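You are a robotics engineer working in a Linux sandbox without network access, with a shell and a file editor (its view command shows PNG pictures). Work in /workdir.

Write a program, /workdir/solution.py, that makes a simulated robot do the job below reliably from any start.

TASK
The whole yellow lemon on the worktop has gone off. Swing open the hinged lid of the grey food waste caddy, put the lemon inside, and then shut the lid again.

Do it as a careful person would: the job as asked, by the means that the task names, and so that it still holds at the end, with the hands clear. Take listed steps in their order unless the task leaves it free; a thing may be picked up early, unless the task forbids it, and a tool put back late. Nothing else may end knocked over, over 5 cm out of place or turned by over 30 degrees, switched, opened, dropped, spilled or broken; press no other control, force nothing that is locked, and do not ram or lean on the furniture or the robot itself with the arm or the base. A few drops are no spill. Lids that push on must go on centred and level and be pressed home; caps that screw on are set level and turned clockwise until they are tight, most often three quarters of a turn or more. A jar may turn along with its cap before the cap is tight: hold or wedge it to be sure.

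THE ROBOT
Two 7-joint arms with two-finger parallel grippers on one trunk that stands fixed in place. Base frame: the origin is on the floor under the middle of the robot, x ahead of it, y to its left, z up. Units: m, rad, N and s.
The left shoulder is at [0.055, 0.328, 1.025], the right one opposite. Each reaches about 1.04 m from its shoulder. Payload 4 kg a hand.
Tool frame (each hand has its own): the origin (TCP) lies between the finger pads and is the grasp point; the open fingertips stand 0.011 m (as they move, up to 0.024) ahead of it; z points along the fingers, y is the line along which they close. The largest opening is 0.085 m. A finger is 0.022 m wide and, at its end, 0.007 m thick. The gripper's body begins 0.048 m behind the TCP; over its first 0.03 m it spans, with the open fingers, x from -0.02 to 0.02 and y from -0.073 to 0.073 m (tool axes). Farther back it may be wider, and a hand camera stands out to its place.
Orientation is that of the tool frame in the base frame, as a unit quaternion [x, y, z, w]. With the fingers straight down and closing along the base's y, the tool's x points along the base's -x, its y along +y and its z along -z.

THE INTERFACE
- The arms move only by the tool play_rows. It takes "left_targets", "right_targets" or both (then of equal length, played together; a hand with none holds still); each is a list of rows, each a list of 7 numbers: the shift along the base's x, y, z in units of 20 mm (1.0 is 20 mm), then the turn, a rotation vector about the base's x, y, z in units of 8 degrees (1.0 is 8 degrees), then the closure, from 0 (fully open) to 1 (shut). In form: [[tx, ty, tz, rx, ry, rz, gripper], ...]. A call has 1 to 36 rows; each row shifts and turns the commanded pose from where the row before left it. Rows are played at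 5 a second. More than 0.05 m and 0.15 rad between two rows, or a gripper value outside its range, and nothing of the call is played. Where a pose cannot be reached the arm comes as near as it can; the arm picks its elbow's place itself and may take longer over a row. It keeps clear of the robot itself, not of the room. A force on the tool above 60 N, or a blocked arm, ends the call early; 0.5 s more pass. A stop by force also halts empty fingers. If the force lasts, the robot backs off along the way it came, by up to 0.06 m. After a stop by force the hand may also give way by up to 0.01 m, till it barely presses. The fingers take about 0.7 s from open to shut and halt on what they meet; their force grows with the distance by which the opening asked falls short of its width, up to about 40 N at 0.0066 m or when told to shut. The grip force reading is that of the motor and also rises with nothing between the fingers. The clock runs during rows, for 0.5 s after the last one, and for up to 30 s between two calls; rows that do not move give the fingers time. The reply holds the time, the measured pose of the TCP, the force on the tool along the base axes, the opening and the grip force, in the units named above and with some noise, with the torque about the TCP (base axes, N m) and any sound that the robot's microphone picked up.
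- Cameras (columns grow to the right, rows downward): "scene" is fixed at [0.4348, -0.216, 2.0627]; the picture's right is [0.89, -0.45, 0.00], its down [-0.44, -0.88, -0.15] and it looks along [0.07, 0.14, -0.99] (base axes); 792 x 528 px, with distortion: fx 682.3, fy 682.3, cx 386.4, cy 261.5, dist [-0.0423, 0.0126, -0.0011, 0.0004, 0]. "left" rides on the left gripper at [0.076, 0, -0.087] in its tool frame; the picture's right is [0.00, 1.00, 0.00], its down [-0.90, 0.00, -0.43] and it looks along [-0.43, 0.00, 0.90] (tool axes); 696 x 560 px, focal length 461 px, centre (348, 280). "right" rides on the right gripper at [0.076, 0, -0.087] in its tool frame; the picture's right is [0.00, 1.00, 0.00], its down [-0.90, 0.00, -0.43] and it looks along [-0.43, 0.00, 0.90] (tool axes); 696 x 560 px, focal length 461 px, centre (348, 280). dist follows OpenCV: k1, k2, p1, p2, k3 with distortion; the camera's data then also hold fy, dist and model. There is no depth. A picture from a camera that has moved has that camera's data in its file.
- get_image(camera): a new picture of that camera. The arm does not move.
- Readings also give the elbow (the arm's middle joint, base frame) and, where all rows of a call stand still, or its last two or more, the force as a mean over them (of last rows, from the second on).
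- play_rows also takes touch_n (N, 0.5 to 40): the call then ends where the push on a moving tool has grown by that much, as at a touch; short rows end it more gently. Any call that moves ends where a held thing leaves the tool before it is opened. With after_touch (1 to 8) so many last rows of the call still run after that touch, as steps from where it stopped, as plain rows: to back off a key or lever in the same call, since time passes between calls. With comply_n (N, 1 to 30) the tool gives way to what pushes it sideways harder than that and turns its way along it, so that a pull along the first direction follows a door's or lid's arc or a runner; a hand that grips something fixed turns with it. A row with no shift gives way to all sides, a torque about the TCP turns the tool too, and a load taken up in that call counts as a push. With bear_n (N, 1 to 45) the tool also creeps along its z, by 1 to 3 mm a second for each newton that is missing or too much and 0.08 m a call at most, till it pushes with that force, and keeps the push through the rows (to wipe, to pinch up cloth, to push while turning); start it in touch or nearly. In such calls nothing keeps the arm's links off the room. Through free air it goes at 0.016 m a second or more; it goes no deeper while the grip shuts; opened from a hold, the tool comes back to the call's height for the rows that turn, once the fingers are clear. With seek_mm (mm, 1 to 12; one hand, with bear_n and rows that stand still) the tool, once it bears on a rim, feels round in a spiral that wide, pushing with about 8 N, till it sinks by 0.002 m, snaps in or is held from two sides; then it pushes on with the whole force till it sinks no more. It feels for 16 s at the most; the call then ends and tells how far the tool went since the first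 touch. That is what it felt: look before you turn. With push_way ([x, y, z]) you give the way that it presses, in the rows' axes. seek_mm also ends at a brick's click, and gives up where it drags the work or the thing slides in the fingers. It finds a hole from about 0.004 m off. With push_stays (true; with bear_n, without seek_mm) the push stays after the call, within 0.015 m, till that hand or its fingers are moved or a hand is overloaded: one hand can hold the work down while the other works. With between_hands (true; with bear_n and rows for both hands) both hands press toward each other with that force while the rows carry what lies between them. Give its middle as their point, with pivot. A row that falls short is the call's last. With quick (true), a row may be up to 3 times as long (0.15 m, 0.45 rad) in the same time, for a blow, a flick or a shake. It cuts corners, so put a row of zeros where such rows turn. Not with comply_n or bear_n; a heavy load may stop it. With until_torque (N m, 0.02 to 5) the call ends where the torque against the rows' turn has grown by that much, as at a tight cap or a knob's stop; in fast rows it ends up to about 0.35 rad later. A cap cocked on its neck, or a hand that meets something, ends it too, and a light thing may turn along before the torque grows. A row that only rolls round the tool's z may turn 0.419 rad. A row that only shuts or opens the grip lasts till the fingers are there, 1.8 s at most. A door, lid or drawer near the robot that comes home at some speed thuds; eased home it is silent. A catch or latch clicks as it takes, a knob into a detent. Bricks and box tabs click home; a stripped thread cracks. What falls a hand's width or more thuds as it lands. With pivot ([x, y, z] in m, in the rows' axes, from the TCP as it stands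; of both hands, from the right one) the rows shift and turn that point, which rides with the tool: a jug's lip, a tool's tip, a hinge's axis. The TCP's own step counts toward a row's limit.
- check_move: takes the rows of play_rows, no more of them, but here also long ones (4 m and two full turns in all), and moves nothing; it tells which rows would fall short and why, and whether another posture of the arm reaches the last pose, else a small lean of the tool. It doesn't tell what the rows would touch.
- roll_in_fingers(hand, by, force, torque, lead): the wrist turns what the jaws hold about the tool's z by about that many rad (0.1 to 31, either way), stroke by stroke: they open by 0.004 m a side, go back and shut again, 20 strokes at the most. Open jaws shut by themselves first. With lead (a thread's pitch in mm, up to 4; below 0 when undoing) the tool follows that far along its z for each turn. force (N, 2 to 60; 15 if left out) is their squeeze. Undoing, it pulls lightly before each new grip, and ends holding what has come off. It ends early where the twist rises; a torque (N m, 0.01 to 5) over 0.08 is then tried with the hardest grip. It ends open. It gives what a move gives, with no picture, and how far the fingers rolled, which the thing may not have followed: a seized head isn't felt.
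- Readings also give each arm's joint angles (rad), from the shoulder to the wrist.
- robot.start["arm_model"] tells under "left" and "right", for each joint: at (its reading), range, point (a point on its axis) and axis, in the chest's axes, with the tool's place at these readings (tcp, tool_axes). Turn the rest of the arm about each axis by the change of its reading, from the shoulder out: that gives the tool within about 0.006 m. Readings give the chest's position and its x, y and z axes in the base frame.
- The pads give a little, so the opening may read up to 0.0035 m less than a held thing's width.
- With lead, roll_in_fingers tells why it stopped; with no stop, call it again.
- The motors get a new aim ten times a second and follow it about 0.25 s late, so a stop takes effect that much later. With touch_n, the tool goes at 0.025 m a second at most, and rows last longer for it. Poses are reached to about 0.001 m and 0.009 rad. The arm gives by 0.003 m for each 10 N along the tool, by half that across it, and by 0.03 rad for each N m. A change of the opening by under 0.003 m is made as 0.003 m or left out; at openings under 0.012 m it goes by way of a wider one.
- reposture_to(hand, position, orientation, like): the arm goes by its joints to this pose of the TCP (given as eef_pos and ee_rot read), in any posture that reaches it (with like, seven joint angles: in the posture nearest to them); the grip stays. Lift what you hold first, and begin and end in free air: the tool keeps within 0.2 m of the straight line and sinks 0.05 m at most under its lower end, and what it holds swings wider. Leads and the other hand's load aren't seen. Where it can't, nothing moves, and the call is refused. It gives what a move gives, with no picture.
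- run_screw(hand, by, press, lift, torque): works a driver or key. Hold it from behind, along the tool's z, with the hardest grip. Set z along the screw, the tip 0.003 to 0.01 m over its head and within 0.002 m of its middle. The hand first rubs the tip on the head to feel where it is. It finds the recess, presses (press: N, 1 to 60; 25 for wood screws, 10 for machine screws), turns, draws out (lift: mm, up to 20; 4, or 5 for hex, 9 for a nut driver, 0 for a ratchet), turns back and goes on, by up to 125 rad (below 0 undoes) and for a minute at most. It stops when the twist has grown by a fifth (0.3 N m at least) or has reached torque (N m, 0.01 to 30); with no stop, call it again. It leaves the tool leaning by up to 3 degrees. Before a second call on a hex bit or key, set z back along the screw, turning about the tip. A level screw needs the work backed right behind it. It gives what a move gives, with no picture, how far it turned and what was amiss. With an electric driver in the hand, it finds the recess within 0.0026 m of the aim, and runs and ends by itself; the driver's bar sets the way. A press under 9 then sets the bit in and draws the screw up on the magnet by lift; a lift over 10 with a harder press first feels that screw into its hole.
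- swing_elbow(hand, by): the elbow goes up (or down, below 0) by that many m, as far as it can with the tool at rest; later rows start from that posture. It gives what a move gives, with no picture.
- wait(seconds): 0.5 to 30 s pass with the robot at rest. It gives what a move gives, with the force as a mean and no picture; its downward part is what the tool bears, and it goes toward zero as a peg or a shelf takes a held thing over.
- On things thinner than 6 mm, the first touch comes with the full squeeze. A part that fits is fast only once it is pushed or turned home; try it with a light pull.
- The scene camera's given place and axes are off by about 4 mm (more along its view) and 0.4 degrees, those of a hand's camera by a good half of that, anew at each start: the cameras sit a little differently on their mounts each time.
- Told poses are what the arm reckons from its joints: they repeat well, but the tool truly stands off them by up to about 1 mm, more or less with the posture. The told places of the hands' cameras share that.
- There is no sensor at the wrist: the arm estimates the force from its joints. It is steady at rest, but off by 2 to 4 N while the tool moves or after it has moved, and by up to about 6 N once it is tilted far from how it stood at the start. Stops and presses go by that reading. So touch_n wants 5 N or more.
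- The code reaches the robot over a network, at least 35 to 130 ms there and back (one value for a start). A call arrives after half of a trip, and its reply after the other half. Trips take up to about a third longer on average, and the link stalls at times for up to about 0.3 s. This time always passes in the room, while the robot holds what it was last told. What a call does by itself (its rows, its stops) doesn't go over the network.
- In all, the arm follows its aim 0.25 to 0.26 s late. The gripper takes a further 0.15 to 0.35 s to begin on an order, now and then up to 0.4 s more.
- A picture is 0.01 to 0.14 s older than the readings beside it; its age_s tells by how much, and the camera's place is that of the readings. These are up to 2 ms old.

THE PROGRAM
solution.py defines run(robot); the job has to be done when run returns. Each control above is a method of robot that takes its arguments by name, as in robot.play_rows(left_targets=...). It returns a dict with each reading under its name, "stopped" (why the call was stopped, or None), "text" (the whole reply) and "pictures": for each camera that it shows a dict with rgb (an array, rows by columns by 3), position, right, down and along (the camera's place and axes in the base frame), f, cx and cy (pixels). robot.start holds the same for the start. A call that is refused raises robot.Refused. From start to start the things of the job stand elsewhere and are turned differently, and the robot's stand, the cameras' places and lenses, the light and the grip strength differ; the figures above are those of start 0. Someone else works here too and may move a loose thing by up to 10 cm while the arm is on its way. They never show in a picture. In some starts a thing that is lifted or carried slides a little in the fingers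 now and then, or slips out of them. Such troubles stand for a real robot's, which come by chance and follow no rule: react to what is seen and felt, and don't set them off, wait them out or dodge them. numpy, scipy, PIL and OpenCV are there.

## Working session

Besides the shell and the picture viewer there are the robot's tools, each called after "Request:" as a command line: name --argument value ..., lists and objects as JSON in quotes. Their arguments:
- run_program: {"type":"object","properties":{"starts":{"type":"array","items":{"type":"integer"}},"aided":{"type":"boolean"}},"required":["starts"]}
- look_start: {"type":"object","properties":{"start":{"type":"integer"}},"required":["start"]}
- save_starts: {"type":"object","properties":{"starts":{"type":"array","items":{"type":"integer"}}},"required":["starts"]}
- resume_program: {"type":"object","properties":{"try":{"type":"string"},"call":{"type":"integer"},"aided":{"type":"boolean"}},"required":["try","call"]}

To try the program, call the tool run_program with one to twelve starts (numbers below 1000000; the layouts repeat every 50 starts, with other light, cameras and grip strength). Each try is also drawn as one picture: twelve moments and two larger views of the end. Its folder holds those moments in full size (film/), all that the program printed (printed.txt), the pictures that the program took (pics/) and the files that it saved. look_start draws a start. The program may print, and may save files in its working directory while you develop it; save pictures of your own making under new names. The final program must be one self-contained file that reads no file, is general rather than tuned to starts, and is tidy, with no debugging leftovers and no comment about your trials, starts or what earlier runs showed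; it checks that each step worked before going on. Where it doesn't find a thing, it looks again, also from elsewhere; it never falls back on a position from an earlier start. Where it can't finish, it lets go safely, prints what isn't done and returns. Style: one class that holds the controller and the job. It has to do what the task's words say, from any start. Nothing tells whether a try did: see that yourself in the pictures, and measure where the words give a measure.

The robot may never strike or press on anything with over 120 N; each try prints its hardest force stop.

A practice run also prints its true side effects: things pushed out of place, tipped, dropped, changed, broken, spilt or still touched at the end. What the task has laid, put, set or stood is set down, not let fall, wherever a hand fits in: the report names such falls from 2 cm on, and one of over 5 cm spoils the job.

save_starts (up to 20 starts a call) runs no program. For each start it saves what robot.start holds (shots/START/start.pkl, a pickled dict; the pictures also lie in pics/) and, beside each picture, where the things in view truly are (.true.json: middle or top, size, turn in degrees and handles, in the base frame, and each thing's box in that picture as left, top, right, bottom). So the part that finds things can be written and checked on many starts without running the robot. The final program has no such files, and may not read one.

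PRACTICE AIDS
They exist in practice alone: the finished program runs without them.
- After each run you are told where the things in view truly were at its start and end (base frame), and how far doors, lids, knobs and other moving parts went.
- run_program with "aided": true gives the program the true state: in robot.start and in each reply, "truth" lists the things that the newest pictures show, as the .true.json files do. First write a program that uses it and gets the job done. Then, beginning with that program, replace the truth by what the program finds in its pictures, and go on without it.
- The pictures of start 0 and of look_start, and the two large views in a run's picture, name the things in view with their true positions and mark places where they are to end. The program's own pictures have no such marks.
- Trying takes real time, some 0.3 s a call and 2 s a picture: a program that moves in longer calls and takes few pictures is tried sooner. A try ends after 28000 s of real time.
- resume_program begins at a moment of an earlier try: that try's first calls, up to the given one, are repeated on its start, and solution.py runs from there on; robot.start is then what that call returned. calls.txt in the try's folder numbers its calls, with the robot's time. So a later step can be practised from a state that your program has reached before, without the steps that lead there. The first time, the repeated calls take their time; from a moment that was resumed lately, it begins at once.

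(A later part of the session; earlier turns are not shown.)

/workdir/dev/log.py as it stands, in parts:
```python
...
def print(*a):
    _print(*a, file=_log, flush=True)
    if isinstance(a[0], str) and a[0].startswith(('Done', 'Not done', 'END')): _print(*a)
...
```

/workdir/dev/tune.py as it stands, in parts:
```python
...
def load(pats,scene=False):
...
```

Request:
run_program --starts '[313,314,315,318,319,320,321,322,324,325,327,329]' --aided false

```text
start 313: the program ran to its end; ended at 175 s after 69 calls; force stops 0; side effects: none; picture: runs/050_start313/film.png
truly, at the start (base frame, m): food waste caddy lid middle [0.633, -0.195, 1.095], turned to -0.0 degrees (shut 0.0, open 108.0); lemon middle [0.651, 0.268, 0.928]; food waste caddy middle [0.632, -0.196, 0.994], turned 138.0 degrees; food waste caddy handle middle [0.569, -0.265, 1.053], turned to -94.0 degrees (shut -94.0, open 94.0)
truly, at the end (base frame, m): food waste caddy lid middle [0.63, -0.197, 1.095], turned to -0.0 degrees (shut 0.0, open 108.0); lemon middle [0.646, -0.217, 0.932]; food waste caddy middle [0.629, -0.198, 0.994], turned 138.0 degrees
truly, parts that move: food waste caddy lid turns from 0 (shut) to 108 (open) degrees: -0 at the start, -0 to 108 on the way, -0 at the end; food waste caddy handle turns from -94 (shut) to 94 (open) degrees: -94 at the start, -94 to -94 on the way, -94 at the end; strainer knob slides from 0 (shut) to 4 (open) mm: 0 at the start, 0 to 0 on the way, 0 at the end
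Done: the lemon lies in the caddy and the lid is shut.

start 314: the program ran to its end; ended at 211 s after 85 calls; force stops 0; side effects: caddy was pushed out of place; picture: runs/050_start314/film.png
truly, at the start (base frame, m): food waste caddy lid middle [0.557, -0.277, 1.095], turned to -0.0 degrees (shut 0.0, open 108.0); lemon middle [0.528, 0.035, 0.928]; food waste caddy middle [0.557, -0.276, 0.994], turned -1.0 degrees; food waste caddy handle middle [0.558, -0.182, 1.053], turned to -94.0 degrees (shut -94.0, open 94.0); sponge middle [0.825, -0.34, 0.914]
truly, at the end (base frame, m): food waste caddy lid middle [0.61, -0.256, 1.095], turned to -0.0 degrees (shut 0.0, open 108.0); lemon middle [0.612, -0.241, 0.932]
truly, parts that move: food waste caddy lid turns from 0 (shut) to 108 (open) degrees: -0 at the start, -0 to 108 on the way, -0 at the end; food waste caddy handle turns from -94 (shut) to 94 (open) degrees: -94 at the start, -94 to -94 on the way, -94 at the end; spray head slides from 0 (shut) to 150 (open) mm: -0 at the start, -0 to -0 on the way, -0 at the end; spray rocker turns from 12 (shut) to 0 (open) degrees: 0 at the start, 0 to 0 on the way, 0 at the end; pause button slides from 3 (shut) to 0 (open) mm: -0 at the start, -0 to -0 on the way, -0 at the end
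Done: the lemon lies in the caddy and the lid is shut.

start 315: the program ran to its end; ended at 181 s after 70 calls; force stops 0; side effects: none; picture: runs/050_start315/film.png
truly, at the start (base frame, m): food waste caddy lid middle [0.555, -0.265, 1.095], turned to -0.0 degrees (shut 0.0, open 108.0); lemon middle [0.503, 0.32, 0.928]; food waste caddy middle [0.555, -0.264, 0.994], turned 22.0 degrees; food waste caddy handle middle [0.519, -0.177, 1.053], turned to -94.0 degrees (shut -94.0, open 94.0)
truly, at the end (base frame, m): food waste caddy lid middle [0.553, -0.255, 1.095], turned to -0.0 degrees (shut 0.0, open 108.0); lemon middle [0.589, -0.229, 0.932]; food waste caddy middle [0.553, -0.254, 0.994], turned 23.0 degrees
truly, parts that move: food waste caddy lid turns from 0 (shut) to 108 (open) degrees: -0 at the start, -0 to 108 on the way, -0 at the end; food waste caddy handle turns from -94 (shut) to 94 (open) degrees: -94 at the start, -94 to -94 on the way, -94 at the end
Done: the lemon lies in the caddy and the lid is shut.

start 318: the program ran to its end; ended at 251 s after 98 calls; force stops 0; side effects: none; picture: runs/050_start318/film.png
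truly, at the start (base frame, m): food waste caddy lid middle [0.609, -0.198, 1.095], turned to -0.0 degrees (shut 0.0, open 108.0); lemon middle [0.714, 0.091, 0.928]; food waste caddy middle [0.609, -0.197, 0.994], turned 15.0 degrees; food waste caddy handle middle [0.584, -0.107, 1.053], turned to -94.0 degrees (shut -94.0, open 94.0)
truly, at the end (base frame, m): food waste caddy lid middle [0.6, -0.186, 1.095], turned to -0.0 degrees (shut 0.0, open 108.0); lemon middle [0.641, -0.209, 0.932]; food waste caddy middle [0.599, -0.185, 0.994], turned 14.0 degrees
truly, parts that move: food waste caddy lid turns from 0 (shut) to 108 (open) degrees: -0 at the start, -0 to 108 on the way, -0 at the end; food waste caddy handle turns from -94 (shut) to 94 (open) degrees: -94 at the start, -94 to -94 on the way, -94 at the end; spray rocker turns from 12 (shut) to 0 (open) degrees: 0 at the start, 0 to 0 on the way, 0 at the end; spray head slides from 0 (shut) to 150 (open) mm: -0 at the start, -0 to -0 on the way, -0 at the end; pause button slides from 3 (shut) to 0 (open) mm: -0 at the start, -0 to -0 on the way, -0 at the end; strainer knob slides from 0 (shut) to 4 (open) mm: 0 at the start, 0 to 0 on the way, 0 at the end; tap spout turns from -29 (shut) to 75 (open) degrees: -29.3 at the start, -29.3 to -29.3 on the way, -29.3 at the end
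Done: the lemon lies in the caddy and the lid is shut.

start 319: the program ran to its end; ended at 184 s after 72 calls; force stops 0; side effects: none; picture: runs/050_start319/film.png
truly, at the start (base frame, m): food waste caddy lid middle [0.58, -0.259, 1.095], turned to -0.0 degrees (shut 0.0, open 108.0); lemon middle [0.506, 0.17, 0.928]; food waste caddy middle [0.58, -0.258, 0.994], turned 16.0 degrees; food waste caddy handle middle [0.554, -0.168, 1.053], turned to -94.0 degrees (shut -94.0, open 94.0)
truly, at the end (base frame, m): food waste caddy lid middle [0.573, -0.25, 1.095], turned to -0.0 degrees (shut 0.0, open 108.0); lemon middle [0.552, -0.266, 0.932]
truly, parts that move: food waste caddy lid turns from 0 (shut) to 108 (open) degrees: -0 at the start, -0 to 108 on the way, -0 at the end; food waste caddy handle turns from -94 (shut) to 94 (open) degrees: -94 at the start, -94 to -94 on the way, -94 at the end; spray rocker turns from 12 (shut) to 0 (open) degrees: 0 at the start, 0 to 0 on the way, 0 at the end; spray head slides from 0 (shut) to 150 (open) mm: -0 at the start, -0 to -0 on the way, -0 at the end; pause button slides from 3 (shut) to 0 (open) mm: -0 at the start, -0 to -0 on the way, -0 at the end
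Done: the lemon lies in the caddy and the lid is shut.

start 320: the program ran to its end; ended at 214 s after 85 calls; force stops 0; side effects: none; picture: runs/050_start320/film.png
truly, at the start (base frame, m): food waste caddy lid middle [0.654, -0.123, 1.095], turned to -0.0 degrees (shut 0.0, open 108.0); lemon middle [0.574, 0.077, 0.928]; food waste caddy middle [0.653, -0.122, 0.994], turned 41.0 degrees; food waste caddy handle middle [0.592, -0.051, 1.053], turned to -94.0 degrees (shut -94.0, open 94.0)
truly, at the end (base frame, m): food waste caddy lid middle [0.616, -0.139, 1.095], turned to -0.0 degrees (shut 0.0, open 108.0); lemon middle [0.619, -0.121, 0.932]; food waste caddy middle [0.615, -0.139, 0.994], turned 39.0 degrees
truly, parts that move: food waste caddy lid turns from 0 (shut) to 108 (open) degrees: -0 at the start, -0 to 108 on the way, -0 at the end; food waste caddy handle turns from -94 (shut) to 94 (open) degrees: -94 at the start, -94 to -94 on the way, -94 at the end; pause button slides from 3 (shut) to 0 (open) mm: -0 at the start, -0 to -0 on the way, -0 at the end; spray rocker turns from 12 (shut) to 0 (open) degrees: 0 at the start, 0 to 0 on the way, 0 at the end; spray head slides from 0 (shut) to 150 (open) mm: -0 at the start, -0 to -0 on the way, -0 at the end
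Done: the lemon lies in the caddy and the lid is shut.

start 321: the program ran to its end; ended at 182 s after 68 calls; force stops 0; side effects: none; picture: runs/050_start321/film.png
truly, at the start (base frame, m): food waste caddy lid middle [0.641, -0.155, 1.095], turned to -0.0 degrees (shut 0.0, open 108.0); lemon middle [0.689, 0.331, 0.928]; food waste caddy middle [0.64, -0.154, 0.994], turned 48.0 degrees; food waste caddy handle middle [0.571, -0.091, 1.053], turned to -94.0 degrees (shut -94.0, open 94.0)
truly, at the end (base frame, m): food waste caddy lid middle [0.637, -0.156, 1.095], turned to -0.0 degrees (shut 0.0, open 108.0); lemon middle [0.61, -0.15, 0.932]; food waste caddy middle [0.636, -0.155, 0.994], turned 47.0 degrees
truly, parts that move: food waste caddy lid turns from 0 (shut) to 108 (open) degrees: -0 at the start, -0 to 108 on the way, -0 at the end; food waste caddy handle turns from -94 (shut) to 94 (open) degrees: -94 at the start, -94 to -94 on the way, -94 at the end; spray rocker turns from 12 (shut) to 0 (open) degrees: 0 at the start, 0 to 0 on the way, 0 at the end; spray head slides from 0 (shut) to 150 (open) mm: -0 at the start, -0 to -0 on the way, -0 at the end; pause button slides from 3 (shut) to 0 (open) mm: -0 at the start, -0 to -0 on the way, -0 at the end; strainer knob slides from 0 (shut) to 4 (open) mm: 0 at the start, 0 to 0 on the way, 0 at the end
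Done: the lemon lies in the caddy and the lid is shut.

start 322: the program ran to its end; ended at 225 s after 87 calls; force stops 0; side effects: none; picture: runs/050_start322/film.png
truly, at the start (base frame, m): food waste caddy lid middle [0.605, 0.013, 1.095], turned to -0.0 degrees (shut 0.0, open 108.0); lemon middle [0.537, 0.389, 0.928]; food waste caddy middle [0.606, 0.013, 0.994], turned -109.0 degrees
truly, at the end (base frame, m): food waste caddy lid middle [0.571, -0.055, 1.095], turned to -0.0 degrees (shut 0.0, open 108.0); lemon middle [0.581, -0.033, 0.932]; food waste caddy middle [0.572, -0.056, 0.994], turned -102.0 degrees
truly, parts that move: food waste caddy lid turns from 0 (shut) to 108 (open) degrees: -0 at the start, -0 to 108 on the way, -0 at the end; food waste caddy handle turns from -94 (shut) to 94 (open) degrees: -94 at the start, -94 to -94 on the way, -94 at the end; pause button slides from 3 (shut) to 0 (open) mm: -0 at the start, -0 to -0 on the way, -0 at the end; spray rocker turns from 12 (shut) to 0 (open) degrees: 0 at the start, 0 to 0 on the way, 0 at the end; spray head slides from 0 (shut) to 150 (open) mm: -0 at the start, -0 to -0 on the way, -0 at the end; tap spout turns from -29 (shut) to 75 (open) degrees: -29.3 at the start, -29.3 to -29.3 on the way, -29.3 at the end
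Done: the lemon lies in the caddy and the lid is shut.

start 324: the program ran to its end; ended at 178 s after 69 calls; force stops 0; side effects: none; picture: runs/050_start324/film.png
truly, at the start (base frame, m): food waste caddy lid middle [0.661, -0.238, 1.095], turned to -0.0 degrees (shut 0.0, open 108.0); lemon middle [0.666, 0.405, 0.928]; food waste caddy middle [0.662, -0.237, 0.994], turned -39.0 degrees; food waste caddy handle middle [0.721, -0.164, 1.053], turned to -94.0 degrees (shut -94.0, open 94.0)
truly, at the end (base frame, m): food waste caddy lid middle [0.661, -0.231, 1.095], turned to -0.0 degrees (shut 0.0, open 108.0); lemon middle [0.702, -0.271, 0.932]; food waste caddy middle [0.662, -0.23, 0.994], turned -40.0 degrees
truly, parts that move: food waste caddy lid turns from 0 (shut) to 108 (open) degrees: -0 at the start, -0 to 108 on the way, -0 at the end; food waste caddy handle turns from -94 (shut) to 94 (open) degrees: -94 at the start, -94 to -94 on the way, -94 at the end; spray rocker turns from 12 (shut) to 0 (open) degrees: 0 at the start, 0 to 0 on the way, 0 at the end; spray head slides from 0 (shut) to 150 (open) mm: -0 at the start, -0 to -0 on the way, -0 at the end; tap spout turns from -29 (shut) to 75 (open) degrees: -29.3 at the start, -29.3 to -29.3 on the way, -29.3 at the end; toaster browning dial turns from 0 (shut) to 250 (open) degrees: 100 at the start, 100 to 100 on the way, 100 at the end
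Done: the lemon lies in the caddy and the lid is shut.

start 325: the program ran to its end; ended at 179 s after 69 calls; force stops 0; side effects: none; picture: runs/050_start325/film.png
truly, at the start (base frame, m): food waste caddy lid middle [0.562, -0.266, 1.095], turned to -0.0 degrees (shut 0.0, open 108.0); lemon middle [0.535, 0.058, 0.928]; food waste caddy middle [0.561, -0.266, 0.994], turned 114.0 degrees; food waste caddy handle middle [0.475, -0.304, 1.053], turned to -94.0 degrees (shut -94.0, open 94.0)
truly, at the end (base frame, m): food waste caddy lid middle [0.561, -0.264, 1.095], turned to -0.0 degrees (shut 0.0, open 108.0); lemon middle [0.583, -0.303, 0.932]; food waste caddy middle [0.561, -0.265, 0.994], turned 115.0 degrees
truly, parts that move: food waste caddy lid turns from 0 (shut) to 108 (open) degrees: -0 at the start, -0 to 108 on the way, -0 at the end; food waste caddy handle turns from -94 (shut) to 94 (open) degrees: -94 at the start, -94 to -94 on the way, -94 at the end; spray head slides from 0 (shut) to 150 (open) mm: -0 at the start, -0 to -0 on the way, -0 at the end
Done: the lemon lies in the caddy and the lid is shut.

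start 327: the program ran to its end; ended at 183 s after 73 calls; force stops 0; side effects: none; picture: runs/050_start327/film.png
truly, at the start (base frame, m): food waste caddy lid middle [0.648, -0.355, 1.095], turned to -0.0 degrees (shut 0.0, open 108.0); lemon middle [0.706, 0.12, 0.928]; food waste caddy middle [0.648, -0.356, 0.994], turned 173.0 degrees; food waste caddy handle middle [0.637, -0.449, 1.053], turned to -94.0 degrees (shut -94.0, open 94.0)
truly, at the end (base frame, m): food waste caddy lid middle [0.643, -0.366, 1.095], turned to -0.0 degrees (shut 0.0, open 108.0); lemon middle [0.63, -0.393, 0.932]; food waste caddy middle [0.643, -0.367, 0.994], turned 174.0 degrees
truly, parts that move: food waste caddy lid turns from 0 (shut) to 108 (open) degrees: -0 at the start, -0 to 108 on the way, -0 at the end; food waste caddy handle turns from -94 (shut) to 94 (open) degrees: -94 at the start, -94 to -94 on the way, -94 at the end; spray rocker turns from 12 (shut) to 0 (open) degrees: 0 at the start, 0 to 0 on the way, 0 at the end; spray head slides from 0 (shut) to 150 (open) mm: -0 at the start, -0 to -0 on the way, -0 at the end; pause button slides from 3 (shut) to 0 (open) mm: -0 at the start, -0 to -0 on the way, -0 at the end; strainer knob slides from 0 (shut) to 4 (open) mm: 0 at the start, 0 to 0 on the way, 0 at the end
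Done: the lemon lies in the caddy and the lid is shut.

start 329: the program ran to its end; ended at 194 s after 71 calls; force stops 0; side effects: none; picture: runs/050_start329/film.png
truly, at the start (base frame, m): food waste caddy lid middle [0.664, -0.31, 1.095], turned to -0.0 degrees (shut 0.0, open 108.0); lemon middle [0.582, 0.191, 0.928]; food waste caddy middle [0.665, -0.31, 0.994], turned -112.0 degrees; food waste caddy handle middle [0.752, -0.346, 1.053], turned to -94.0 degrees (shut -94.0, open 94.0)
truly, at the end (base frame, m): food waste caddy lid middle [0.673, -0.314, 1.095], turned to -0.0 degrees (shut 0.0, open 108.0); lemon middle [0.687, -0.277, 0.932]; food waste caddy middle [0.674, -0.315, 0.994], turned -113.0 degrees
truly, parts that move: food waste caddy lid turns from 0 (shut) to 108 (open) degrees: -0 at the start, -0 to 108 on the way, -0 at the end; food waste caddy handle turns from -94 (shut) to 94 (open) degrees: -94 at the start, -94 to -94 on the way, -94 at the end
Done: the lemon lies in the caddy and the lid is shut.
```

View /workdir/runs/050_start314/film.png

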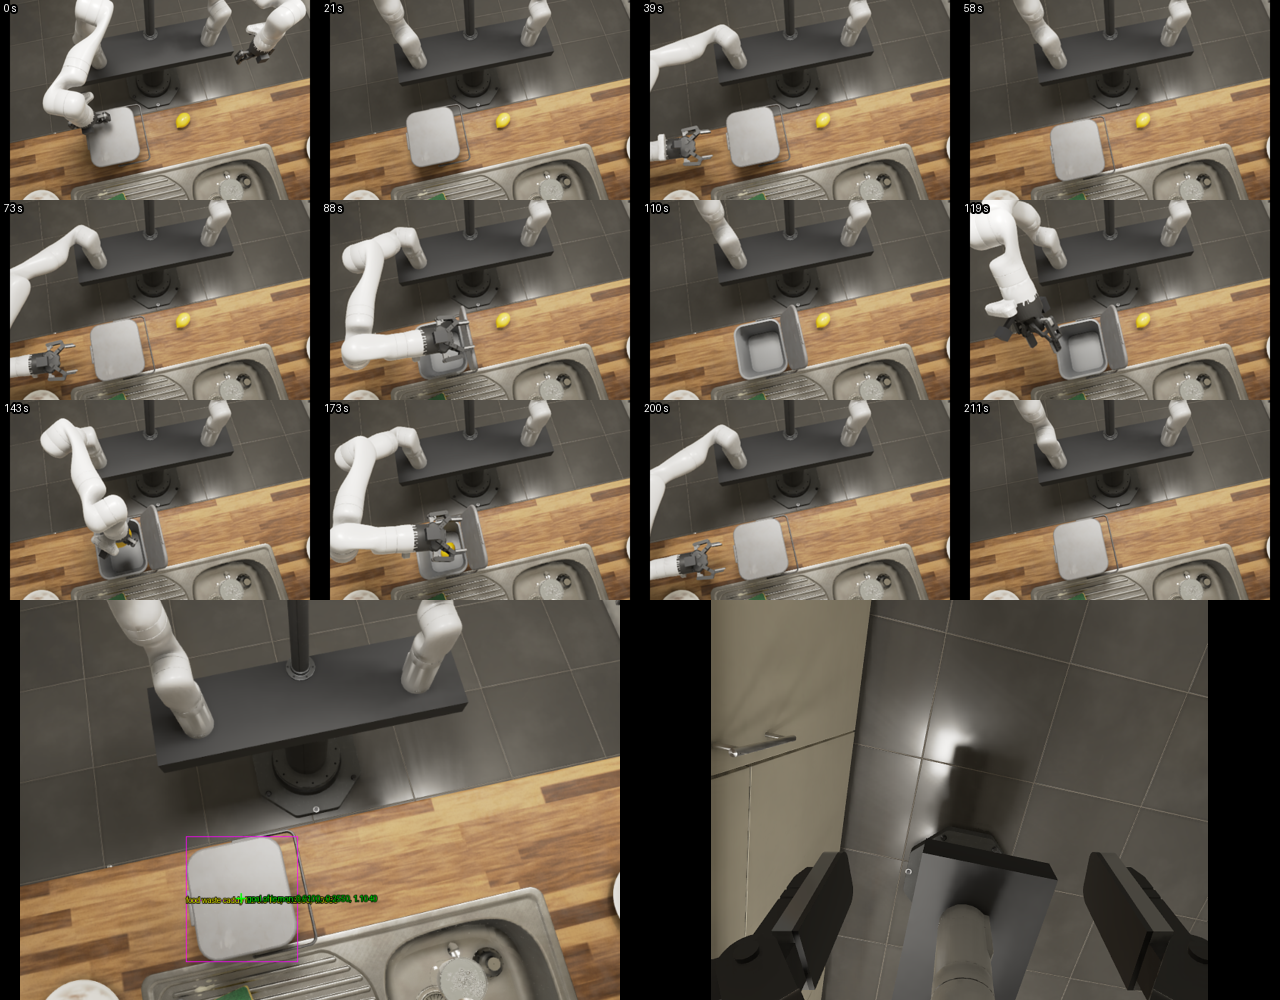

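```bash
cd /workdir; ls runs/050_start314/pics | grep png | tr '\n' ' '; echo; ls runs/050_start314/film; cat runs/050_start314/calls.txt | tr '\n' ';'
```

```text
000_left.png 000_right.png 000_scene.png 007_scene.png 010_right.png 012_right.png 014_right.png 017_right.png 019_right.png 030_scene.png 033_right.png 035_right.png 037_right.png 040_right.png 042_right.png 056_right.png 059_scene.png 064_right.png 066_right.png 074_right.png 083_right.png 085_right.png 087_right.png 090_right.png 092_right.png 094_right.png 106_right.png 109_scene.png 
00_0s.png
01_21s.png
02_39s.png
03_58s.png
04_73s.png
05_88s.png
06_110s.png
07_119s.png
08_143s.png
09_173s.png
10_200s.png
11_211s.png
1 1.7 s play_rows;2 10.4 s reposture_to;3 11.8 s play_rows;4 20.6 s reposture_to;5 20.8 s get_image;6 33.3 s play_rows;7 33.4 s get_image;8 36.4 s play_rows;9 36.6 s get_image;10 37.8 s play_rows;11 38.0 s get_image;12 39.2 s play_rows;13 39.4 s get_image;14 40.6 s play_rows;15 40.8 s get_image;16 42.8 s play_rows;17 44.5 s play_rows;18 46.1 s play_rows;19 47.9 s play_rows;20 50.0 s play_rows;21 51.4 s play_rows;22 58.3 s play_rows;23 58.5 s get_image;24 66.8 s play_rows;25 66.9 s get_image;26 70.2 s play_rows;27 70.3 s get_image;28 71.5 s play_rows;29 71.6 s get_image;30 72.8 s play_rows;31 73.1 s get_image;32 74.3 s play_rows;33 74.4 s get_image;34 76.4 s play_rows;35 78.0 s play_rows;36 80.7 s play_rows;37 88.3 s play_rows;38 94.4 s play_rows;39 96.9 s play_rows;40 98.9 s play_rows;41 100.4 s play_rows;42 103.3 s play_rows;43 103.5 s get_image;44 109.5 s play_rows;45 109.6 s get_image;46 118.7 s play_rows;47 125.1 s play_rows;48 125.3 s get_image;49 126.8 s play_rows;50 127.0 s get_image;51 128.0 s play_rows;52 130.8 s play_rows;53 133.2 s play_rows;54 135.0 s play_rows;55 143.5 s play_rows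;56 143.6 s get_image;57 149.0 s play_rows;58 153.8 s play_rows;59 155.5 s play_rows;60 157.1 s play_rows;61 161.5 s play_rows;62 163.2 s play_rows;63 163.3 s get_image;64 167.3 s play_rows;65 167.5 s get_image;66 171.4 s play_rows;67 171.6 s get_image;68 172.8 s play_rows;69 172.9 s get_image;70 174.2 s play_rows;71 174.3 s get_image;72 175.6 s play_rows;73 175.7 s get_image;74 177.7 s play_rows;75 179.2 s play_rows;76 181.4 s play_rows;77 189.0 s play_rows;78 196.5 s play_rows;79 198.2 s play_rows;80 200.2 s play_rows;81 201.8 s play_rows;82 204.5 s play_rows;83 204.6 s get_image;84 211.1 s play_rows;85 211.2 s get_image;
```

```bash
cd /workdir; python - <<'EOF'
import cv2, numpy as np
d='runs/050_start314/pics/'
ims=[cv2.imread(d+n+'_right.png') for n in ('012','014','017','019','040','042')]
for im,n in zip(ims,('012','014','017','019','040','042')): cv2.putText(im,n,(5,25),0,.8,(0,255,0),2)
cv2.imwrite('dev/t314.png',cv2.resize(np.vstack([np.hstack(ims[:3]),np.hstack(ims[3:])]),None,fx=.75,fy=.75))
EOF
ls dev; cat runs/050_start314/pics/019_right.json
```

```text
C.pkl
D.pkl
R.npy
R10.pkl
R6.pkl
R7.pkl
base.py
blind.py
c1.py
cf.py
cf10.py
cf11.py
cf2.py
cf3.py
cf4.py
cf5.py
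cf6.py
cf7.py
cf8.py
cf9.py
col.py
diag.py
dr.py
drag.py
ev.py
ev2.py
fake.py
fault.py
fc.py
fc2.py
fc3.py
geo.py
h1.py
k1.py
k2.py
k3.py
k_rand.txt
k_real.txt
kin.py
lay.py
layouts.pkl
log.py
ls.py
ls2.pkl
ls2.py
ls3.py
ls4.py
m0.png
main.py
main_v1.py
main_v10.py
main_v11.py
main_v2.py
main_v3.py
main_v4.py
main_v5.py
main_v6.py
main_v6a.py
main_v7.py
main_v8.py
main_v9.py
mkswing.py
mont.py
o.txt
p1.py
p2.py
p3.py
p4.py
p5.py
p6.py
proof.py
proof_048.png
r1.py
r2.py
r3.py
r4.py
r5.py
relay.py
res84.py
see.py
stuck.py
t1.py
t2.py
t314.png
tab.py
tp.py
tune.py
v1.py
v2.py
v3.py
v4.py
vis0.py
vis1.py
z.png
zoom.py
{"position": [0.5541, -0.4882, 1.2092], "right": [0.9999, -0.01, -0.0064], "down": [-0.0114, -0.6453, -0.7639], "along": [0.0036, 0.7639, -0.6453], "f": 460.9, "cx": 348.0, "cy": 280.0, "age_s": 0.025}
```

View /workdir/dev/t314.png

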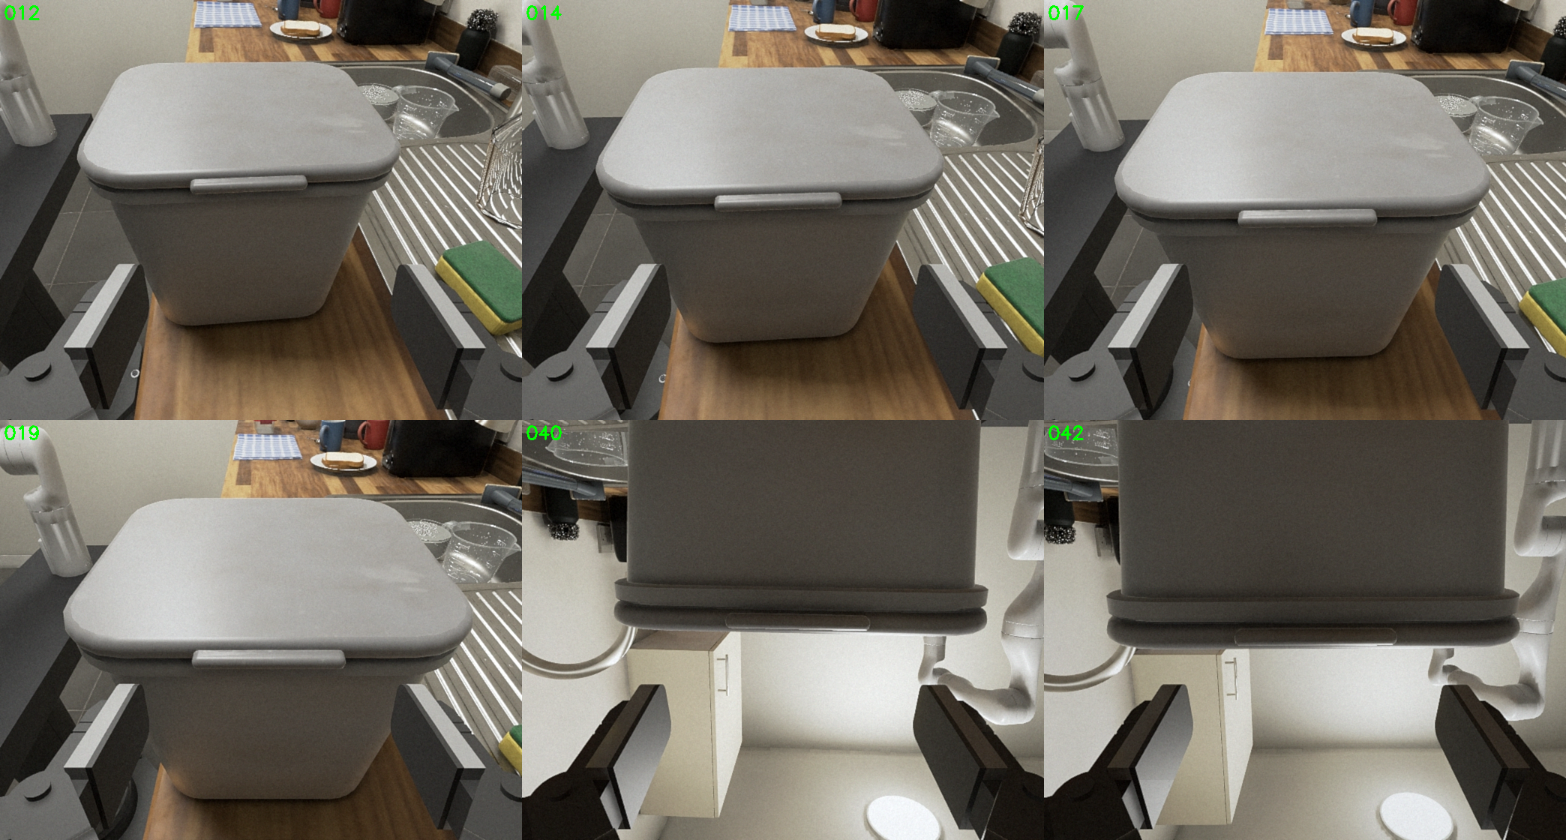

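```bash
cd /workdir; cat dev/res84.py; python - <<'EOF'
import json,glob
for p in sorted(glob.glob('/workdir/runs/050_start314/pics/0[0-4]*_right.json')): print(p[-14:], json.load(open(p))['position'])
EOF
```

```text
class Resumed(Logged):
    def calibrate(s, hand):
        s.robot.start["pictures"][hand] = s.robot.get_image(camera=hand)["pictures"][hand]
        return super().calibrate(hand)
    def run(s):
        s.caddy = np.array([0.651, -0.27, 0.9, 2.934, 0, 0]); s.inward, s.front = np.array([1., 0, 0]), 0.5
        s.back_off('right')
        s.find_caddy(); s.swing_lid(OPEN); s.bin_lemon(); s.swing_lid(0.0)
Logged = Resumed
000_right.json [0.4227, -0.3346, 1.2169]
010_right.json [0.5322, -0.4895, 1.2632]
012_right.json [0.5429, -0.5407, 1.2234]
014_right.json [0.5464, -0.5218, 1.2191]
017_right.json [0.5502, -0.5051, 1.2142]
019_right.json [0.5541, -0.4882, 1.2092]
033_right.json [0.5803, -0.5094, 1.2413]
035_right.json [0.5961, -0.5696, 1.0692]
037_right.json [0.6002, -0.5521, 1.0647]
040_right.json [0.6066, -0.5338, 1.0607]
042_right.json [0.6114, -0.5144, 1.0574]
```

```bash
cd /workdir; cat > solution.py <<'EOF'
def run(robot):
    print({k: v for k, v in robot.start.items() if k.startswith('right_') or k in ('stopped', 'time_s')})
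    for cam in ('right', 'scene'):
        r = robot.get_image(camera=cam)
        print(cam, r['time_s'], [(t['name'], t.get('centre'), t.get('yaw')) for t in r['truth'] if 'caddy' in t['name']])
EOF
```

```text
(no output)
```

Request:
resume_program --try "050_start314" --call 16 --aided true

```text
start 314: the program crashed; ended at 43 s after 1 calls; force stops 0; side effects: none; picture: runs/051_start314/film.png
truly, at the start (base frame, m): food waste caddy lid middle [0.557, -0.277, 1.095], turned to -0.0 degrees (shut 0.0, open 108.0); lemon middle [0.528, 0.035, 0.928]; food waste caddy middle [0.557, -0.276, 0.994], turned -1.0 degrees; food waste caddy handle middle [0.558, -0.182, 1.053], turned to -94.0 degrees (shut -94.0, open 94.0); sponge middle [0.825, -0.34, 0.914]
truly, at the end (base frame, m): food waste caddy lid middle [0.613, -0.278, 1.095], turned to -0.0 degrees (shut 0.0, open 108.0); lemon middle [0.528, 0.035, 0.928]; food waste caddy middle [0.612, -0.277, 0.994], turned 2.0 degrees; food waste caddy handle middle [0.61, -0.183, 1.053], turned to -94.0 degrees (shut -94.0, open 94.0); sponge middle [0.825, -0.34, 0.914]; greasy plate middle [0.795, -0.67, 0.91], turned -90.0 degrees; dish brush middle [0.91, -0.455, 0.917], turned -2.0 degrees
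truly, parts that move: food waste caddy lid turns from 0 (shut) to 108 (open) degrees: -0 at the start, -0 to -0 on the way, -0 at the end; food waste caddy handle turns from -94 (shut) to 94 (open) degrees: -94 at the start, -94 to -94 on the way, -94 at the end
{'stopped': None, 'time_s': 42.8, 'right_eef_pos': [0.555, -0.3953, 1.1055], 'right_ee_rot': [0.564, 0.556, 0.433, -0.43], 'right_wrist_force': [0.1, 1.1, 2.0], 'right_ft_torque': [-0.29, 0.19, 0.04], 'right_gripper_width': 0.0779, 'right_grasp_force': 0.2, 'right_joint angles': [-0.841, 0.915, -0.468, 1.07, -0.798, 1.848, 2.007], 'right_elbow': [0.2761, -0.5811, 1.284]}
Traceback (most recent call last):
  File "solution.py", line 5, in run
    print(cam, r['time_s'], [(t['name'], t.get('centre'), t.get('yaw')) for t in r['truth'] if 'caddy' in t['name']])
               ~^^^^^^^^^^
KeyError: 'time_s'
```

Request:
resume_program --try "050_start314" --call 18 --aided true

```text
start 314: the program crashed; ended at 46 s after 1 calls; force stops 0; side effects: caddy lid is still touched; picture: runs/052_start314/film.png
truly, at the start (base frame, m): food waste caddy lid middle [0.557, -0.277, 1.095], turned to -0.0 degrees (shut 0.0, open 108.0); lemon middle [0.528, 0.035, 0.928]; food waste caddy middle [0.557, -0.276, 0.994], turned -1.0 degrees; food waste caddy handle middle [0.558, -0.182, 1.053], turned to -94.0 degrees (shut -94.0, open 94.0); sponge middle [0.825, -0.34, 0.914]
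truly, at the end (base frame, m): food waste caddy lid middle [0.611, -0.27, 1.095], turned to -0.0 degrees (shut 0.0, open 108.0); lemon middle [0.528, 0.035, 0.928]; food waste caddy middle [0.611, -0.269, 0.994], turned 0.0 degrees; food waste caddy handle middle [0.612, -0.175, 1.053], turned to -94.0 degrees (shut -94.0, open 94.0); sponge middle [0.825, -0.34, 0.914]; greasy plate middle [0.795, -0.67, 0.91], turned -90.0 degrees; dish brush middle [0.91, -0.455, 0.917], turned -2.0 degrees
truly, parts that move: food waste caddy lid turns from 0 (shut) to 108 (open) degrees: -0 at the start, -0 to -0 on the way, -0 at the end; food waste caddy handle turns from -94 (shut) to 94 (open) degrees: -94 at the start, -94 to -94 on the way, -94 at the end
{'stopped': None, 'time_s': 46.1, 'right_eef_pos': [0.5548, -0.3871, 1.1059], 'right_ee_rot': [0.562, 0.559, 0.434, -0.429], 'right_wrist_force': [1.3, 1.0, 0.7], 'right_mean force': [1.1, 0.57, 0.66], 'right_ft_torque': [-0.05, 0.27, 0.15], 'right_gripper_width': 0.0655, 'right_grasp_force': 0.6, 'right_joint angles': [-0.836, 0.902, -0.473, 1.094, -0.798, 1.829, 2.018], 'right_elbow': [0.2748, -0.578, 1.288]}
Traceback (most recent call last):
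  File "solution.py", line 5, in run
    print(cam, r['time_s'], [(t['name'], t.get('centre'), t.get('yaw')) for t in r['truth'] if 'caddy' in t['name']])
               ~^^^^^^^^^^
KeyError: 'time_s'
```

```bash
cd /workdir; cp dev/main.py solution.py; cat dev/drag.py; echo ------; cat dev/dr.py; echo -----; sed -n 1,70p runs/047_start49/log.txt | cut -c1-220
```

```text
class Drag(Logged):
    home = None
    opened = False
    def swing_once(s, plan, goal, press):
        if goal: s.home = s.true_caddy()[0].copy()
        s.closing = not goal
        return super().swing_once(plan, goal, press)
    def back_off(s, hand):
        if s.closing and s.lid == 0:
            d = (s.true_caddy()[0] - s.home) * [1, 1, 0]; way = frames(s.caddy)[1][:, 0] * -1
            target = 0.034 if s.caddy[0] > 0.6 else 0.044
            s.follow(hand, s.aim[hand][0] + way * (target - d @ way), s.aim[hand][1], step=0.002)
        super().back_off(hand)
Logged = Drag
------
import glob,re,numpy as np
rows=[]
for f in sorted(glob.glob('runs/02[5-9]*/log.txt')+glob.glob('runs/03*/log.txt')):
    L=open(f).read().split('\n'); last=None; sw=None; g=None
    for l in L:
        m=re.search(r'true \[\s*([-\d.]+)\s+([-\d.]+)\s*\] lid (\S+)',l)
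        if ' SWING ' in l: sw=l; g=None
        if ' grip ' in l and '0.0655' in l: g=l.split(); before=last; err=lasterr
        if m:
            last=np.array([float(m[1]),float(m[2])]); e=re.search(r'tab err\(u,s,n\) \[(.*)\]',l); lasterr=e and e[1]
            if g and 'survey' in l:
                a=re.findall(r'\[([^]]*)\]',sw); lean=np.array(a[1].split(),float)
                if m[3]=='108': print(f[5:-8],'drag %4.0f'%(1000*np.linalg.norm(last-before)),'force',g[5],'pinch',a[0],'lean %.0f by %.0f'%(lean[0],lean[-1]-lean[0]),'err',err)
                g=None
-----
 63.3 find_caddy [ 0.647 -0.342  0.9    4.73  -0.002  0.001] 0 true [ 0.645 -0.341] lid -0 xy err [ 2. -1.] tab err(u,s,n) [1.6 1.7 0.1]
 63.3 edge [1. 0. 0.] 0.5017964412971903
 63.3 SWING 1.4 right [-0.009  0.244  1.   ] [2.5 2.5 2.5 2.5]
 63.3 route right 0.00 gap 118
 90.3 at right [ 0.596 -0.37   1.246] elbow off 0.029 -> 0.029 [-0.28  0.44 -0.3   0.69  0.04  1.76 -1.5 ]
 90.3 survey 0.0041 score 0.56 true [ 0.645 -0.341] lid -0 xy err [-1.  2.] tab err(u,s,n) [-1.2 -0.5 -0.4]
 90.3 route right 0.00 gap 61
 92.8 at right [ 0.624 -0.453  1.184] elbow off 0.029 -> 0.029 [-0.34  0.5  -0.24  0.79  0.11  1.61 -1.39]
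 92.8 confirm True score 0.55 true [ 0.645 -0.341] lid -0 xy err [-1.  1.] tab err(u,s,n) [-1.3 -0.6  0.3]
 94.1 confirm True score 0.53 true [ 0.645 -0.341] lid -0 xy err [-1.  1.] tab err(u,s,n) [-1.4 -0.4  0.2]
 95.6 confirm True score 0.54 true [ 0.645 -0.341] lid -0 xy err [-1.  1.] tab err(u,s,n) [-1.4 -0.5  0.3]
 96.9 confirm True score 0.51 true [ 0.645 -0.341] lid -0 xy err [-2.  1.] tab err(u,s,n) [-1.2 -0.5  0.8]
102.5 grip right 0.0655 0.0693 17.4 [0.5, -0.7, 2.5]
119.8 back_off 0.0693 [1.6, 0.3, -2.8] [0.834, 1.012, 0.354, 0.787, 1.541, 1.911, -1.573]
125.1 route right 0.04 gap 45
127.7 at right [ 0.597 -0.077  1.228] elbow off 0.020 -> 0.020 [ 1.01  0.88  0.24  0.73  1.19  1.87 -1.72]
127.7 survey 0.0082 score 0.45 true [ 0.643 -0.335] lid 108 xy err [-3.  2.] tab err(u,s,n) [ 0.4 -0.7  0.3]
127.7 swing True
127.7 route right 0.14 gap 56
138.6 at right [ 0.139 -0.677  1.177] elbow off 0.009 -> 0.009 [-0.63 -0.02  0.71  1.47  0.02  1.55 -0.01]
138.6 lemon None [0.594, 0.346, 0.928] []
138.6 inside False [0.594, 0.346, 0.928]
138.6 lemon None [0.594, 0.346, 0.928] []
138.6 inside False [0.594, 0.346, 0.928]
173.7 lemon (array([0.597, 0.346, 0.929]), -0.74) [0.594, 0.346, 0.928] 
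173.7 appraise left [0.597 0.346 0.929] [0.    0.891 8.748]
173.7 appraise right [0.597 0.346 0.929] [16.935  1.22   0.005]
173.7 appraise right [0.617 0.04  0.929] [0.122 0.751 0.002]
173.7 HANDOVER plan left 1.1 [0.617 0.04  0.932]
173.7 CHOOSE ('left', True)
173.7 route left 0.00 gap 129
183.8 at left [0.597 0.346 1.041] elbow off 0.071 -> 0.071 [-0.3   0.62 -0.53  1.09  0.3   1.5   0.56]
183.8 lemon (array([0.596, 0.344, 0.929]), 2.42) [0.594, 0.346, 0.928] 
183.8 route left 0.00 gap 79
185.2 at left [0.596 0.343 0.993] elbow off 0.079 -> 0.079 [-0.31  0.64 -0.55  1.22  0.32  1.37  0.52]
185.2 lemon (array([0.597, 0.343, 0.929]), 2.42) [0.594, 0.346, 0.928] 
191.3 grip left 0.0000 0.0493 43.2 [0.4, 1.6, 3.6]
193.1 PICK left True 0.0488
193.1 appraise right [0.616 0.039 0.929] [0.118 0.721 0.002]
193.1 HANDOVER plan left 1.1 [0.616 0.039 0.932]
193.1 route left 0.18 gap 49
198.8 at left [0.617 0.039 1.002] elbow off 0.055 -> 0.055 [ 0.34  0.89 -0.47  0.69  0.36  1.63  0.09]
205.2 set_down [0.617 0.039 0.942] [0.616 0.039 0.934] tilt 0
207.2 LAY left [0.616 0.039 0.932] 0.0847
207.2 route left 0.00 gap 122
216.6 at left [0.138 0.676 1.178] elbow off 0.006 -> 0.006 [-1.22 -0.01  0.14  1.46 -0.    1.55  0.  ]
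216.6 find_caddy [ 0.648 -0.335  0.9    4.725 -0.001 -0.001] 108 true [ 0.643 -0.335] lid 108 xy err [5. 0.] tab err(u,s,n) [-0.6  3.2  0.3]
216.6 edge [1. 0. 0.] 0.5017964412971903
216.6 lemon (array([0.618, 0.041, 0.929]), -0.72) [0.613, 0.042, 0.928] 
216.6 appraise left [0.618 0.041 0.929] [ 0.     0.891 12.174]
216.6 appraise right [0.618 0.041 0.929] [0.122 0.723 0.006]
216.6 CHOOSE ('right', False)
216.6 route right 0.08 gap 65
232.7 at right [0.596 0.05  1.039] elbow off 0.048 -> 0.048 [ 0.57  0.84 -0.43  0.68  0.52  1.57 -1.52]
232.7 lemon (array([0.614, 0.04 , 0.929]), 2.43) [0.613, 0.042, 0.928] 
232.7 route right 0.00 gap 75
234.1 at right [0.605 0.045 0.991] elbow off 0.050 -> 0.050 [ 0.55  0.91 -0.42  0.68  0.5   1.55 -1.5 ]
234.1 lemon (array([0.614, 0.04 , 0.929]), 2.43) [0.613, 0.042, 0.928] 
239.9 grip right 0.0000 0.0493 42.9 [-1.9, -0.2, 3.8]
241.8 PICK right True 0.0493
241.8 route right 0.71 gap 50
250.0 at right [ 0.593 -0.351  1.16 ] elbow off 0.057 -> 0.057 [-0.25  0.56 -0.54  0.79  0.32  1.78 -0.69]
250.0 survey 0.0051 score 0.53 true [ 0.643 -0.335] lid 108 xy err [-0.  0.] tab err(u,s,n) [-0.9 -0.5 -0.5]
260.5   .. right None [("right joints allow a turn about the tool's z of", [2.967, -4.189])] [-0.6, 0.4, 0.5] [ 2.734 -0.981 -0.853] 0.005 [-0.255, 0.728, -0.503, 1.185, 0.354, 1.279, -0.799]
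262.1   .. right None [("right joints allow a turn about the tool's z of", [2.967, -4.363])] [-1.1, 0.3, 4.2] [ 2.734 -0.881  1.462] 0.007 [-0.253, 0.738, -0.494, 1.213, 0.358, 1.239, -0.806]
264.2   .. right None [("right joints allow a turn about the tool's z of", [2.967, -4.363])] [-0.8, -0.1, 0.9] [ 2.734 -0.881  1.762] 0.005 [-0.253, 0.738, -0.494, 1.211, 0.358, 1.243, -0.805]
264.2 grip right 0.0720 0.0719 0.0 [-0.8, -0.1, 0.9]
264.2 set_down [ 0.632 -0.334  0.953] [ 0.632 -0.334  0.938] tilt 2
270.2 inside True [0.626, -0.331, 0.932]
270.2 PUT right True [0.626, -0.331, 0.932] true [ 0.643 -0.335] lid 108 xy err [-0.  0.] tab err(u,s,n) [-0.9 -0.5 -0.5]
```

```bash
cd /workdir; cat > dev/dr2.py <<'EOF'
import glob,re,sys,numpy as np
rows=[]
for f in sorted(sum([glob.glob('runs/%s*/log.txt'%a) for a in sys.argv[1:]],[])):
    L=open(f).read().split('\n'); last=None; sw=None; g=None; yaw=None; out=[]
    for l in L:
        if ' find_caddy ' in l: yaw=float(re.search(r'find_caddy \[([^]]*)\]',l)[1].split()[3])
        m=re.search(r'true \[\s*([-\d.]+)\s+([-\d.]+)\s*\] lid (\S+)',l)
        if ' SWING ' in l: sw=l; g=None
        if ' grip ' in l and '0.0655' in l: g=l.split(); before=last; err=lasterr
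        if m:
            last=np.array([float(m[1]),float(m[2])]); e=re.search(r'tab err\(u,s,n\) \[(.*)\]',l); lasterr=e and e[1]
            if g and 'survey' in l:
                a=re.findall(r'\[([^]]*)\]',sw); lean=np.array(a[1].split(),float)
                d=(last-before)*1000; u=d@[np.cos(yaw),np.sin(yaw)]; s=d@[-np.sin(yaw),np.cos(yaw)]
                out.append('%s u%4.0f s%3.0f F%5s'%('open' if m[3]=='108' else 'shut',u,s,g[5]) + (' roll %5.2f lean %4.0f by %4.0f err %s'%(float(a[0].split()[1]),lean[0],lean[-1]-lean[0],err) if m[3]=='108' else ' err '+err))
                g=None
    print(f[5:-8].ljust(14),' | '.join(out))
EOF
python dev/dr2.py 036 038 046 047
```

```text
036_start107   open u -11 s -1 F 24.2 roll  0.00 lean   12 by  -52 err -0.7  0.4  1.8 | shut u   1 s -1 F 23.9 err  0.4 -0.4 -0.1
036_start207   open u -12 s -2 F 19.8 roll  0.00 lean   15 by  -50 err -0.3 -0.2  1.6 | shut u  -1 s  4 F 19.2 err  0.7 -0.7  0.9
036_start57    open u -10 s  1 F 21.4 roll  0.00 lean   15 by  -48 err -0.9  0.6  0.8 | shut u   1 s  0 F 21.2 err -0.3  0.1 -0.5
036_start67    open u   0 s  0 F 19.3 roll  0.00 lean   22 by  -82 err  0.2  0.3 -0.2 | shut u  -2 s  1 F 19.3 err -0.9  0.   0.1
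036_start73    open u -15 s -1 F 19.7 roll  0.00 lean  -72 by -122 err -3.8 -0.6 -0.4 | shut u  -2 s -1 F 20.5 err -1.8 -0.9 -0.8
036_start76    open u -11 s  1 F 19.2 roll  0.00 lean   25 by  -82 err  0.8  1.2 -1.4 | shut u  -2 s -1 F 19.4 err -0.2  1.2  0. 
036_start78    open u  -9 s -1 F 19.0 roll  0.00 lean   22 by  -85 err -0.1 -0.4 -0.1 | shut u  -2 s  1 F 19.6 err -0.9  0.2 -0.4
036_start84    open u -19 s  1 F 17.1 roll  0.00 lean  -72 by -112 err -3.6  0.1  1.1 | shut u  -1 s  2 F 16.8 err  0.5  0.5 -0.7
036_start88    open u  -2 s  0 F 23.2 roll  0.00 lean   25 by  -60 err  1.2  0.7 -1.  | shut u   1 s  1 F 23.6 err -0.2 -0.3  0.5
036_start91    open u   1 s  0 F 17.1 roll  0.00 lean  -28 by -108 err -0.6  0.4  1.5 | shut u  -0 s  1 F 17.1 err -0.2  1.6 -0.9
036_start96    open u -13 s -1 F 25.4 roll  0.00 lean   15 by  -58 err  1.  -0.4  1.3 | shut u   1 s  1 F 28.7 err -0.3 -1.  -1.7
036_start97    open u -17 s  0 F 18.7 roll  0.00 lean    2 by  -80 err -1.9  1.2  0.5 | shut u   1 s  2 F 18.4 err -1.2  2.2 -0.6
038_start134   open u  -3 s  1 F 18.2 roll  0.00 lean  -68 by -122 err -2.4  0.7 -0.9 | shut u   1 s  2 F 18.9 err -0.4  0.  -1. 
038_start184   open u  -3 s  0 F 18.0 roll  0.00 lean  -65 by -125 err -2.4 -0.1  0.1 | shut u   1 s  2 F 18.4 err  0.2 -0.5  0. 
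038_start23    open u  -4 s  1 F 21.6 roll  0.00 lean  -72 by -122 err -2.7  1.  -0.5 | shut u  -0 s -3 F 20.7 err  0.4  1.2 -1.7
038_start76    open u   3 s -1 F 19.2 roll  0.00 lean   25 by  -82 err  1.7  1.1 -1.4 | shut u  -4 s  1 F 19.3 err  0.3  1.  -0.1
038_start84    open u  -5 s -0 F 17.3 roll  0.00 lean  -65 by -128 err -1.8  0.1  1.4 | shut u  -1 s  2 F 16.8 err  0.5  0.3 -1. 
038_start96    open u  -4 s -1 F 27.7 roll  0.00 lean   15 by  -58 err  1.6 -0.5  1.7 | shut u   3 s -0 F 24.9 err -0.4 -0.2 -1.8
046_start11    open u  -1 s -0 F 19.2 roll  0.00 lean  -62 by -115 err -0.8 -1.1 -1.2 | shut u  -1 s -1 F 19.3 err  0.  -1.3  0.7
046_start18    open u  -7 s -6 F 19.1 roll  0.24 lean   12 by    0 err -0.1 -0.3 -0.3 | shut u  -1 s -4 F 17.3 err 0.5 0.4 1.7
046_start20    open u -16 s -3 F 18.5 roll  0.12 lean   20 by   -2 err -1.9  0.8  2.3 | shut u   4 s -1 F 18.4 err -1.8  0.2  0.2
046_start22    open u  -9 s  0 F 18.1 roll  0.00 lean  -90 by  -90 err -2.9  1.2  1.6 | shut u   1 s  1 F 17.9 err -0.3  2.5 -0.6
046_start26    open u  -4 s -2 F 17.0 roll  0.00 lean   28 by  -85 err  1.5 -0.5 -1.7 | shut u  -4 s  1 F 17.1 err -0.3 -0.4 -1.7
046_start47    open u -29 s -1 F 23.3 roll  0.00 lean    5 by  -80 err -2.6  0.4  0.1 | shut u  -1 s -2 F 22.1 err -1.5 -1.5  1.2
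046_start49    open u -10 s -3 F 17.7 roll  0.24 lean    2 by    0 err -0.7 -0.3 -0.4 | shut u  -1 s -1 F 17.2 err  0.9 -0.3  1.2
046_start57    open u  -7 s  2 F 17.1 roll -0.24 lean   -2 by    0 err -0.9 -0.3  0.2 | shut u   3 s  4 F 17.2 err -3.  -2.  -0.5
046_start7     open u  -6 s  1 F 17.8 roll -0.24 lean   -2 by    0 err -0.4 -0.1  0.5 | shut u  -1 s  0 F 17.5 err -1.6 -2.1  0. 
046_start8     open u  -4 s -2 F 23.9 roll  0.00 lean  -65 by -110 err -1.5 -0.4  1.  | shut u  -2 s -2 F 23.9 err -0.2 -1.6 -0.3
046_start84    open u -12 s  1 F 16.9 roll  0.00 lean  -88 by -112 err -1.8 -0.2  1.4 | shut u  -2 s -1 F 17.5 err  0.4  1.  -0. 
046_start96    open u  -8 s  2 F 25.2 roll  0.00 lean   15 by  -58 err  1.8 -0.4  1.5 | shut u   2 s -1 F 25.2 err -0.1 -0.6 -1.7
047_start28    open u  -6 s -1 F 18.8 roll  0.00 lean   22 by  -85 err -0.3  0.5  0.2 | shut u  -1 s  3 F 18.5 err -0.6  1.2  0.3
047_start49    open u  -6 s -2 F 17.4 roll  0.24 lean    2 by    0 err -1.2 -0.5  0.8 | shut u  -1 s  0 F 17.6 err  0.5 -0.5  0.4
047_start7     open u  -6 s  1 F 17.2 roll -0.24 lean   -2 by    0 err -0.3 -1.2  0.5 | shut u   0 s  1 F 17.7 err -2.2 -1.3 -1.1
```

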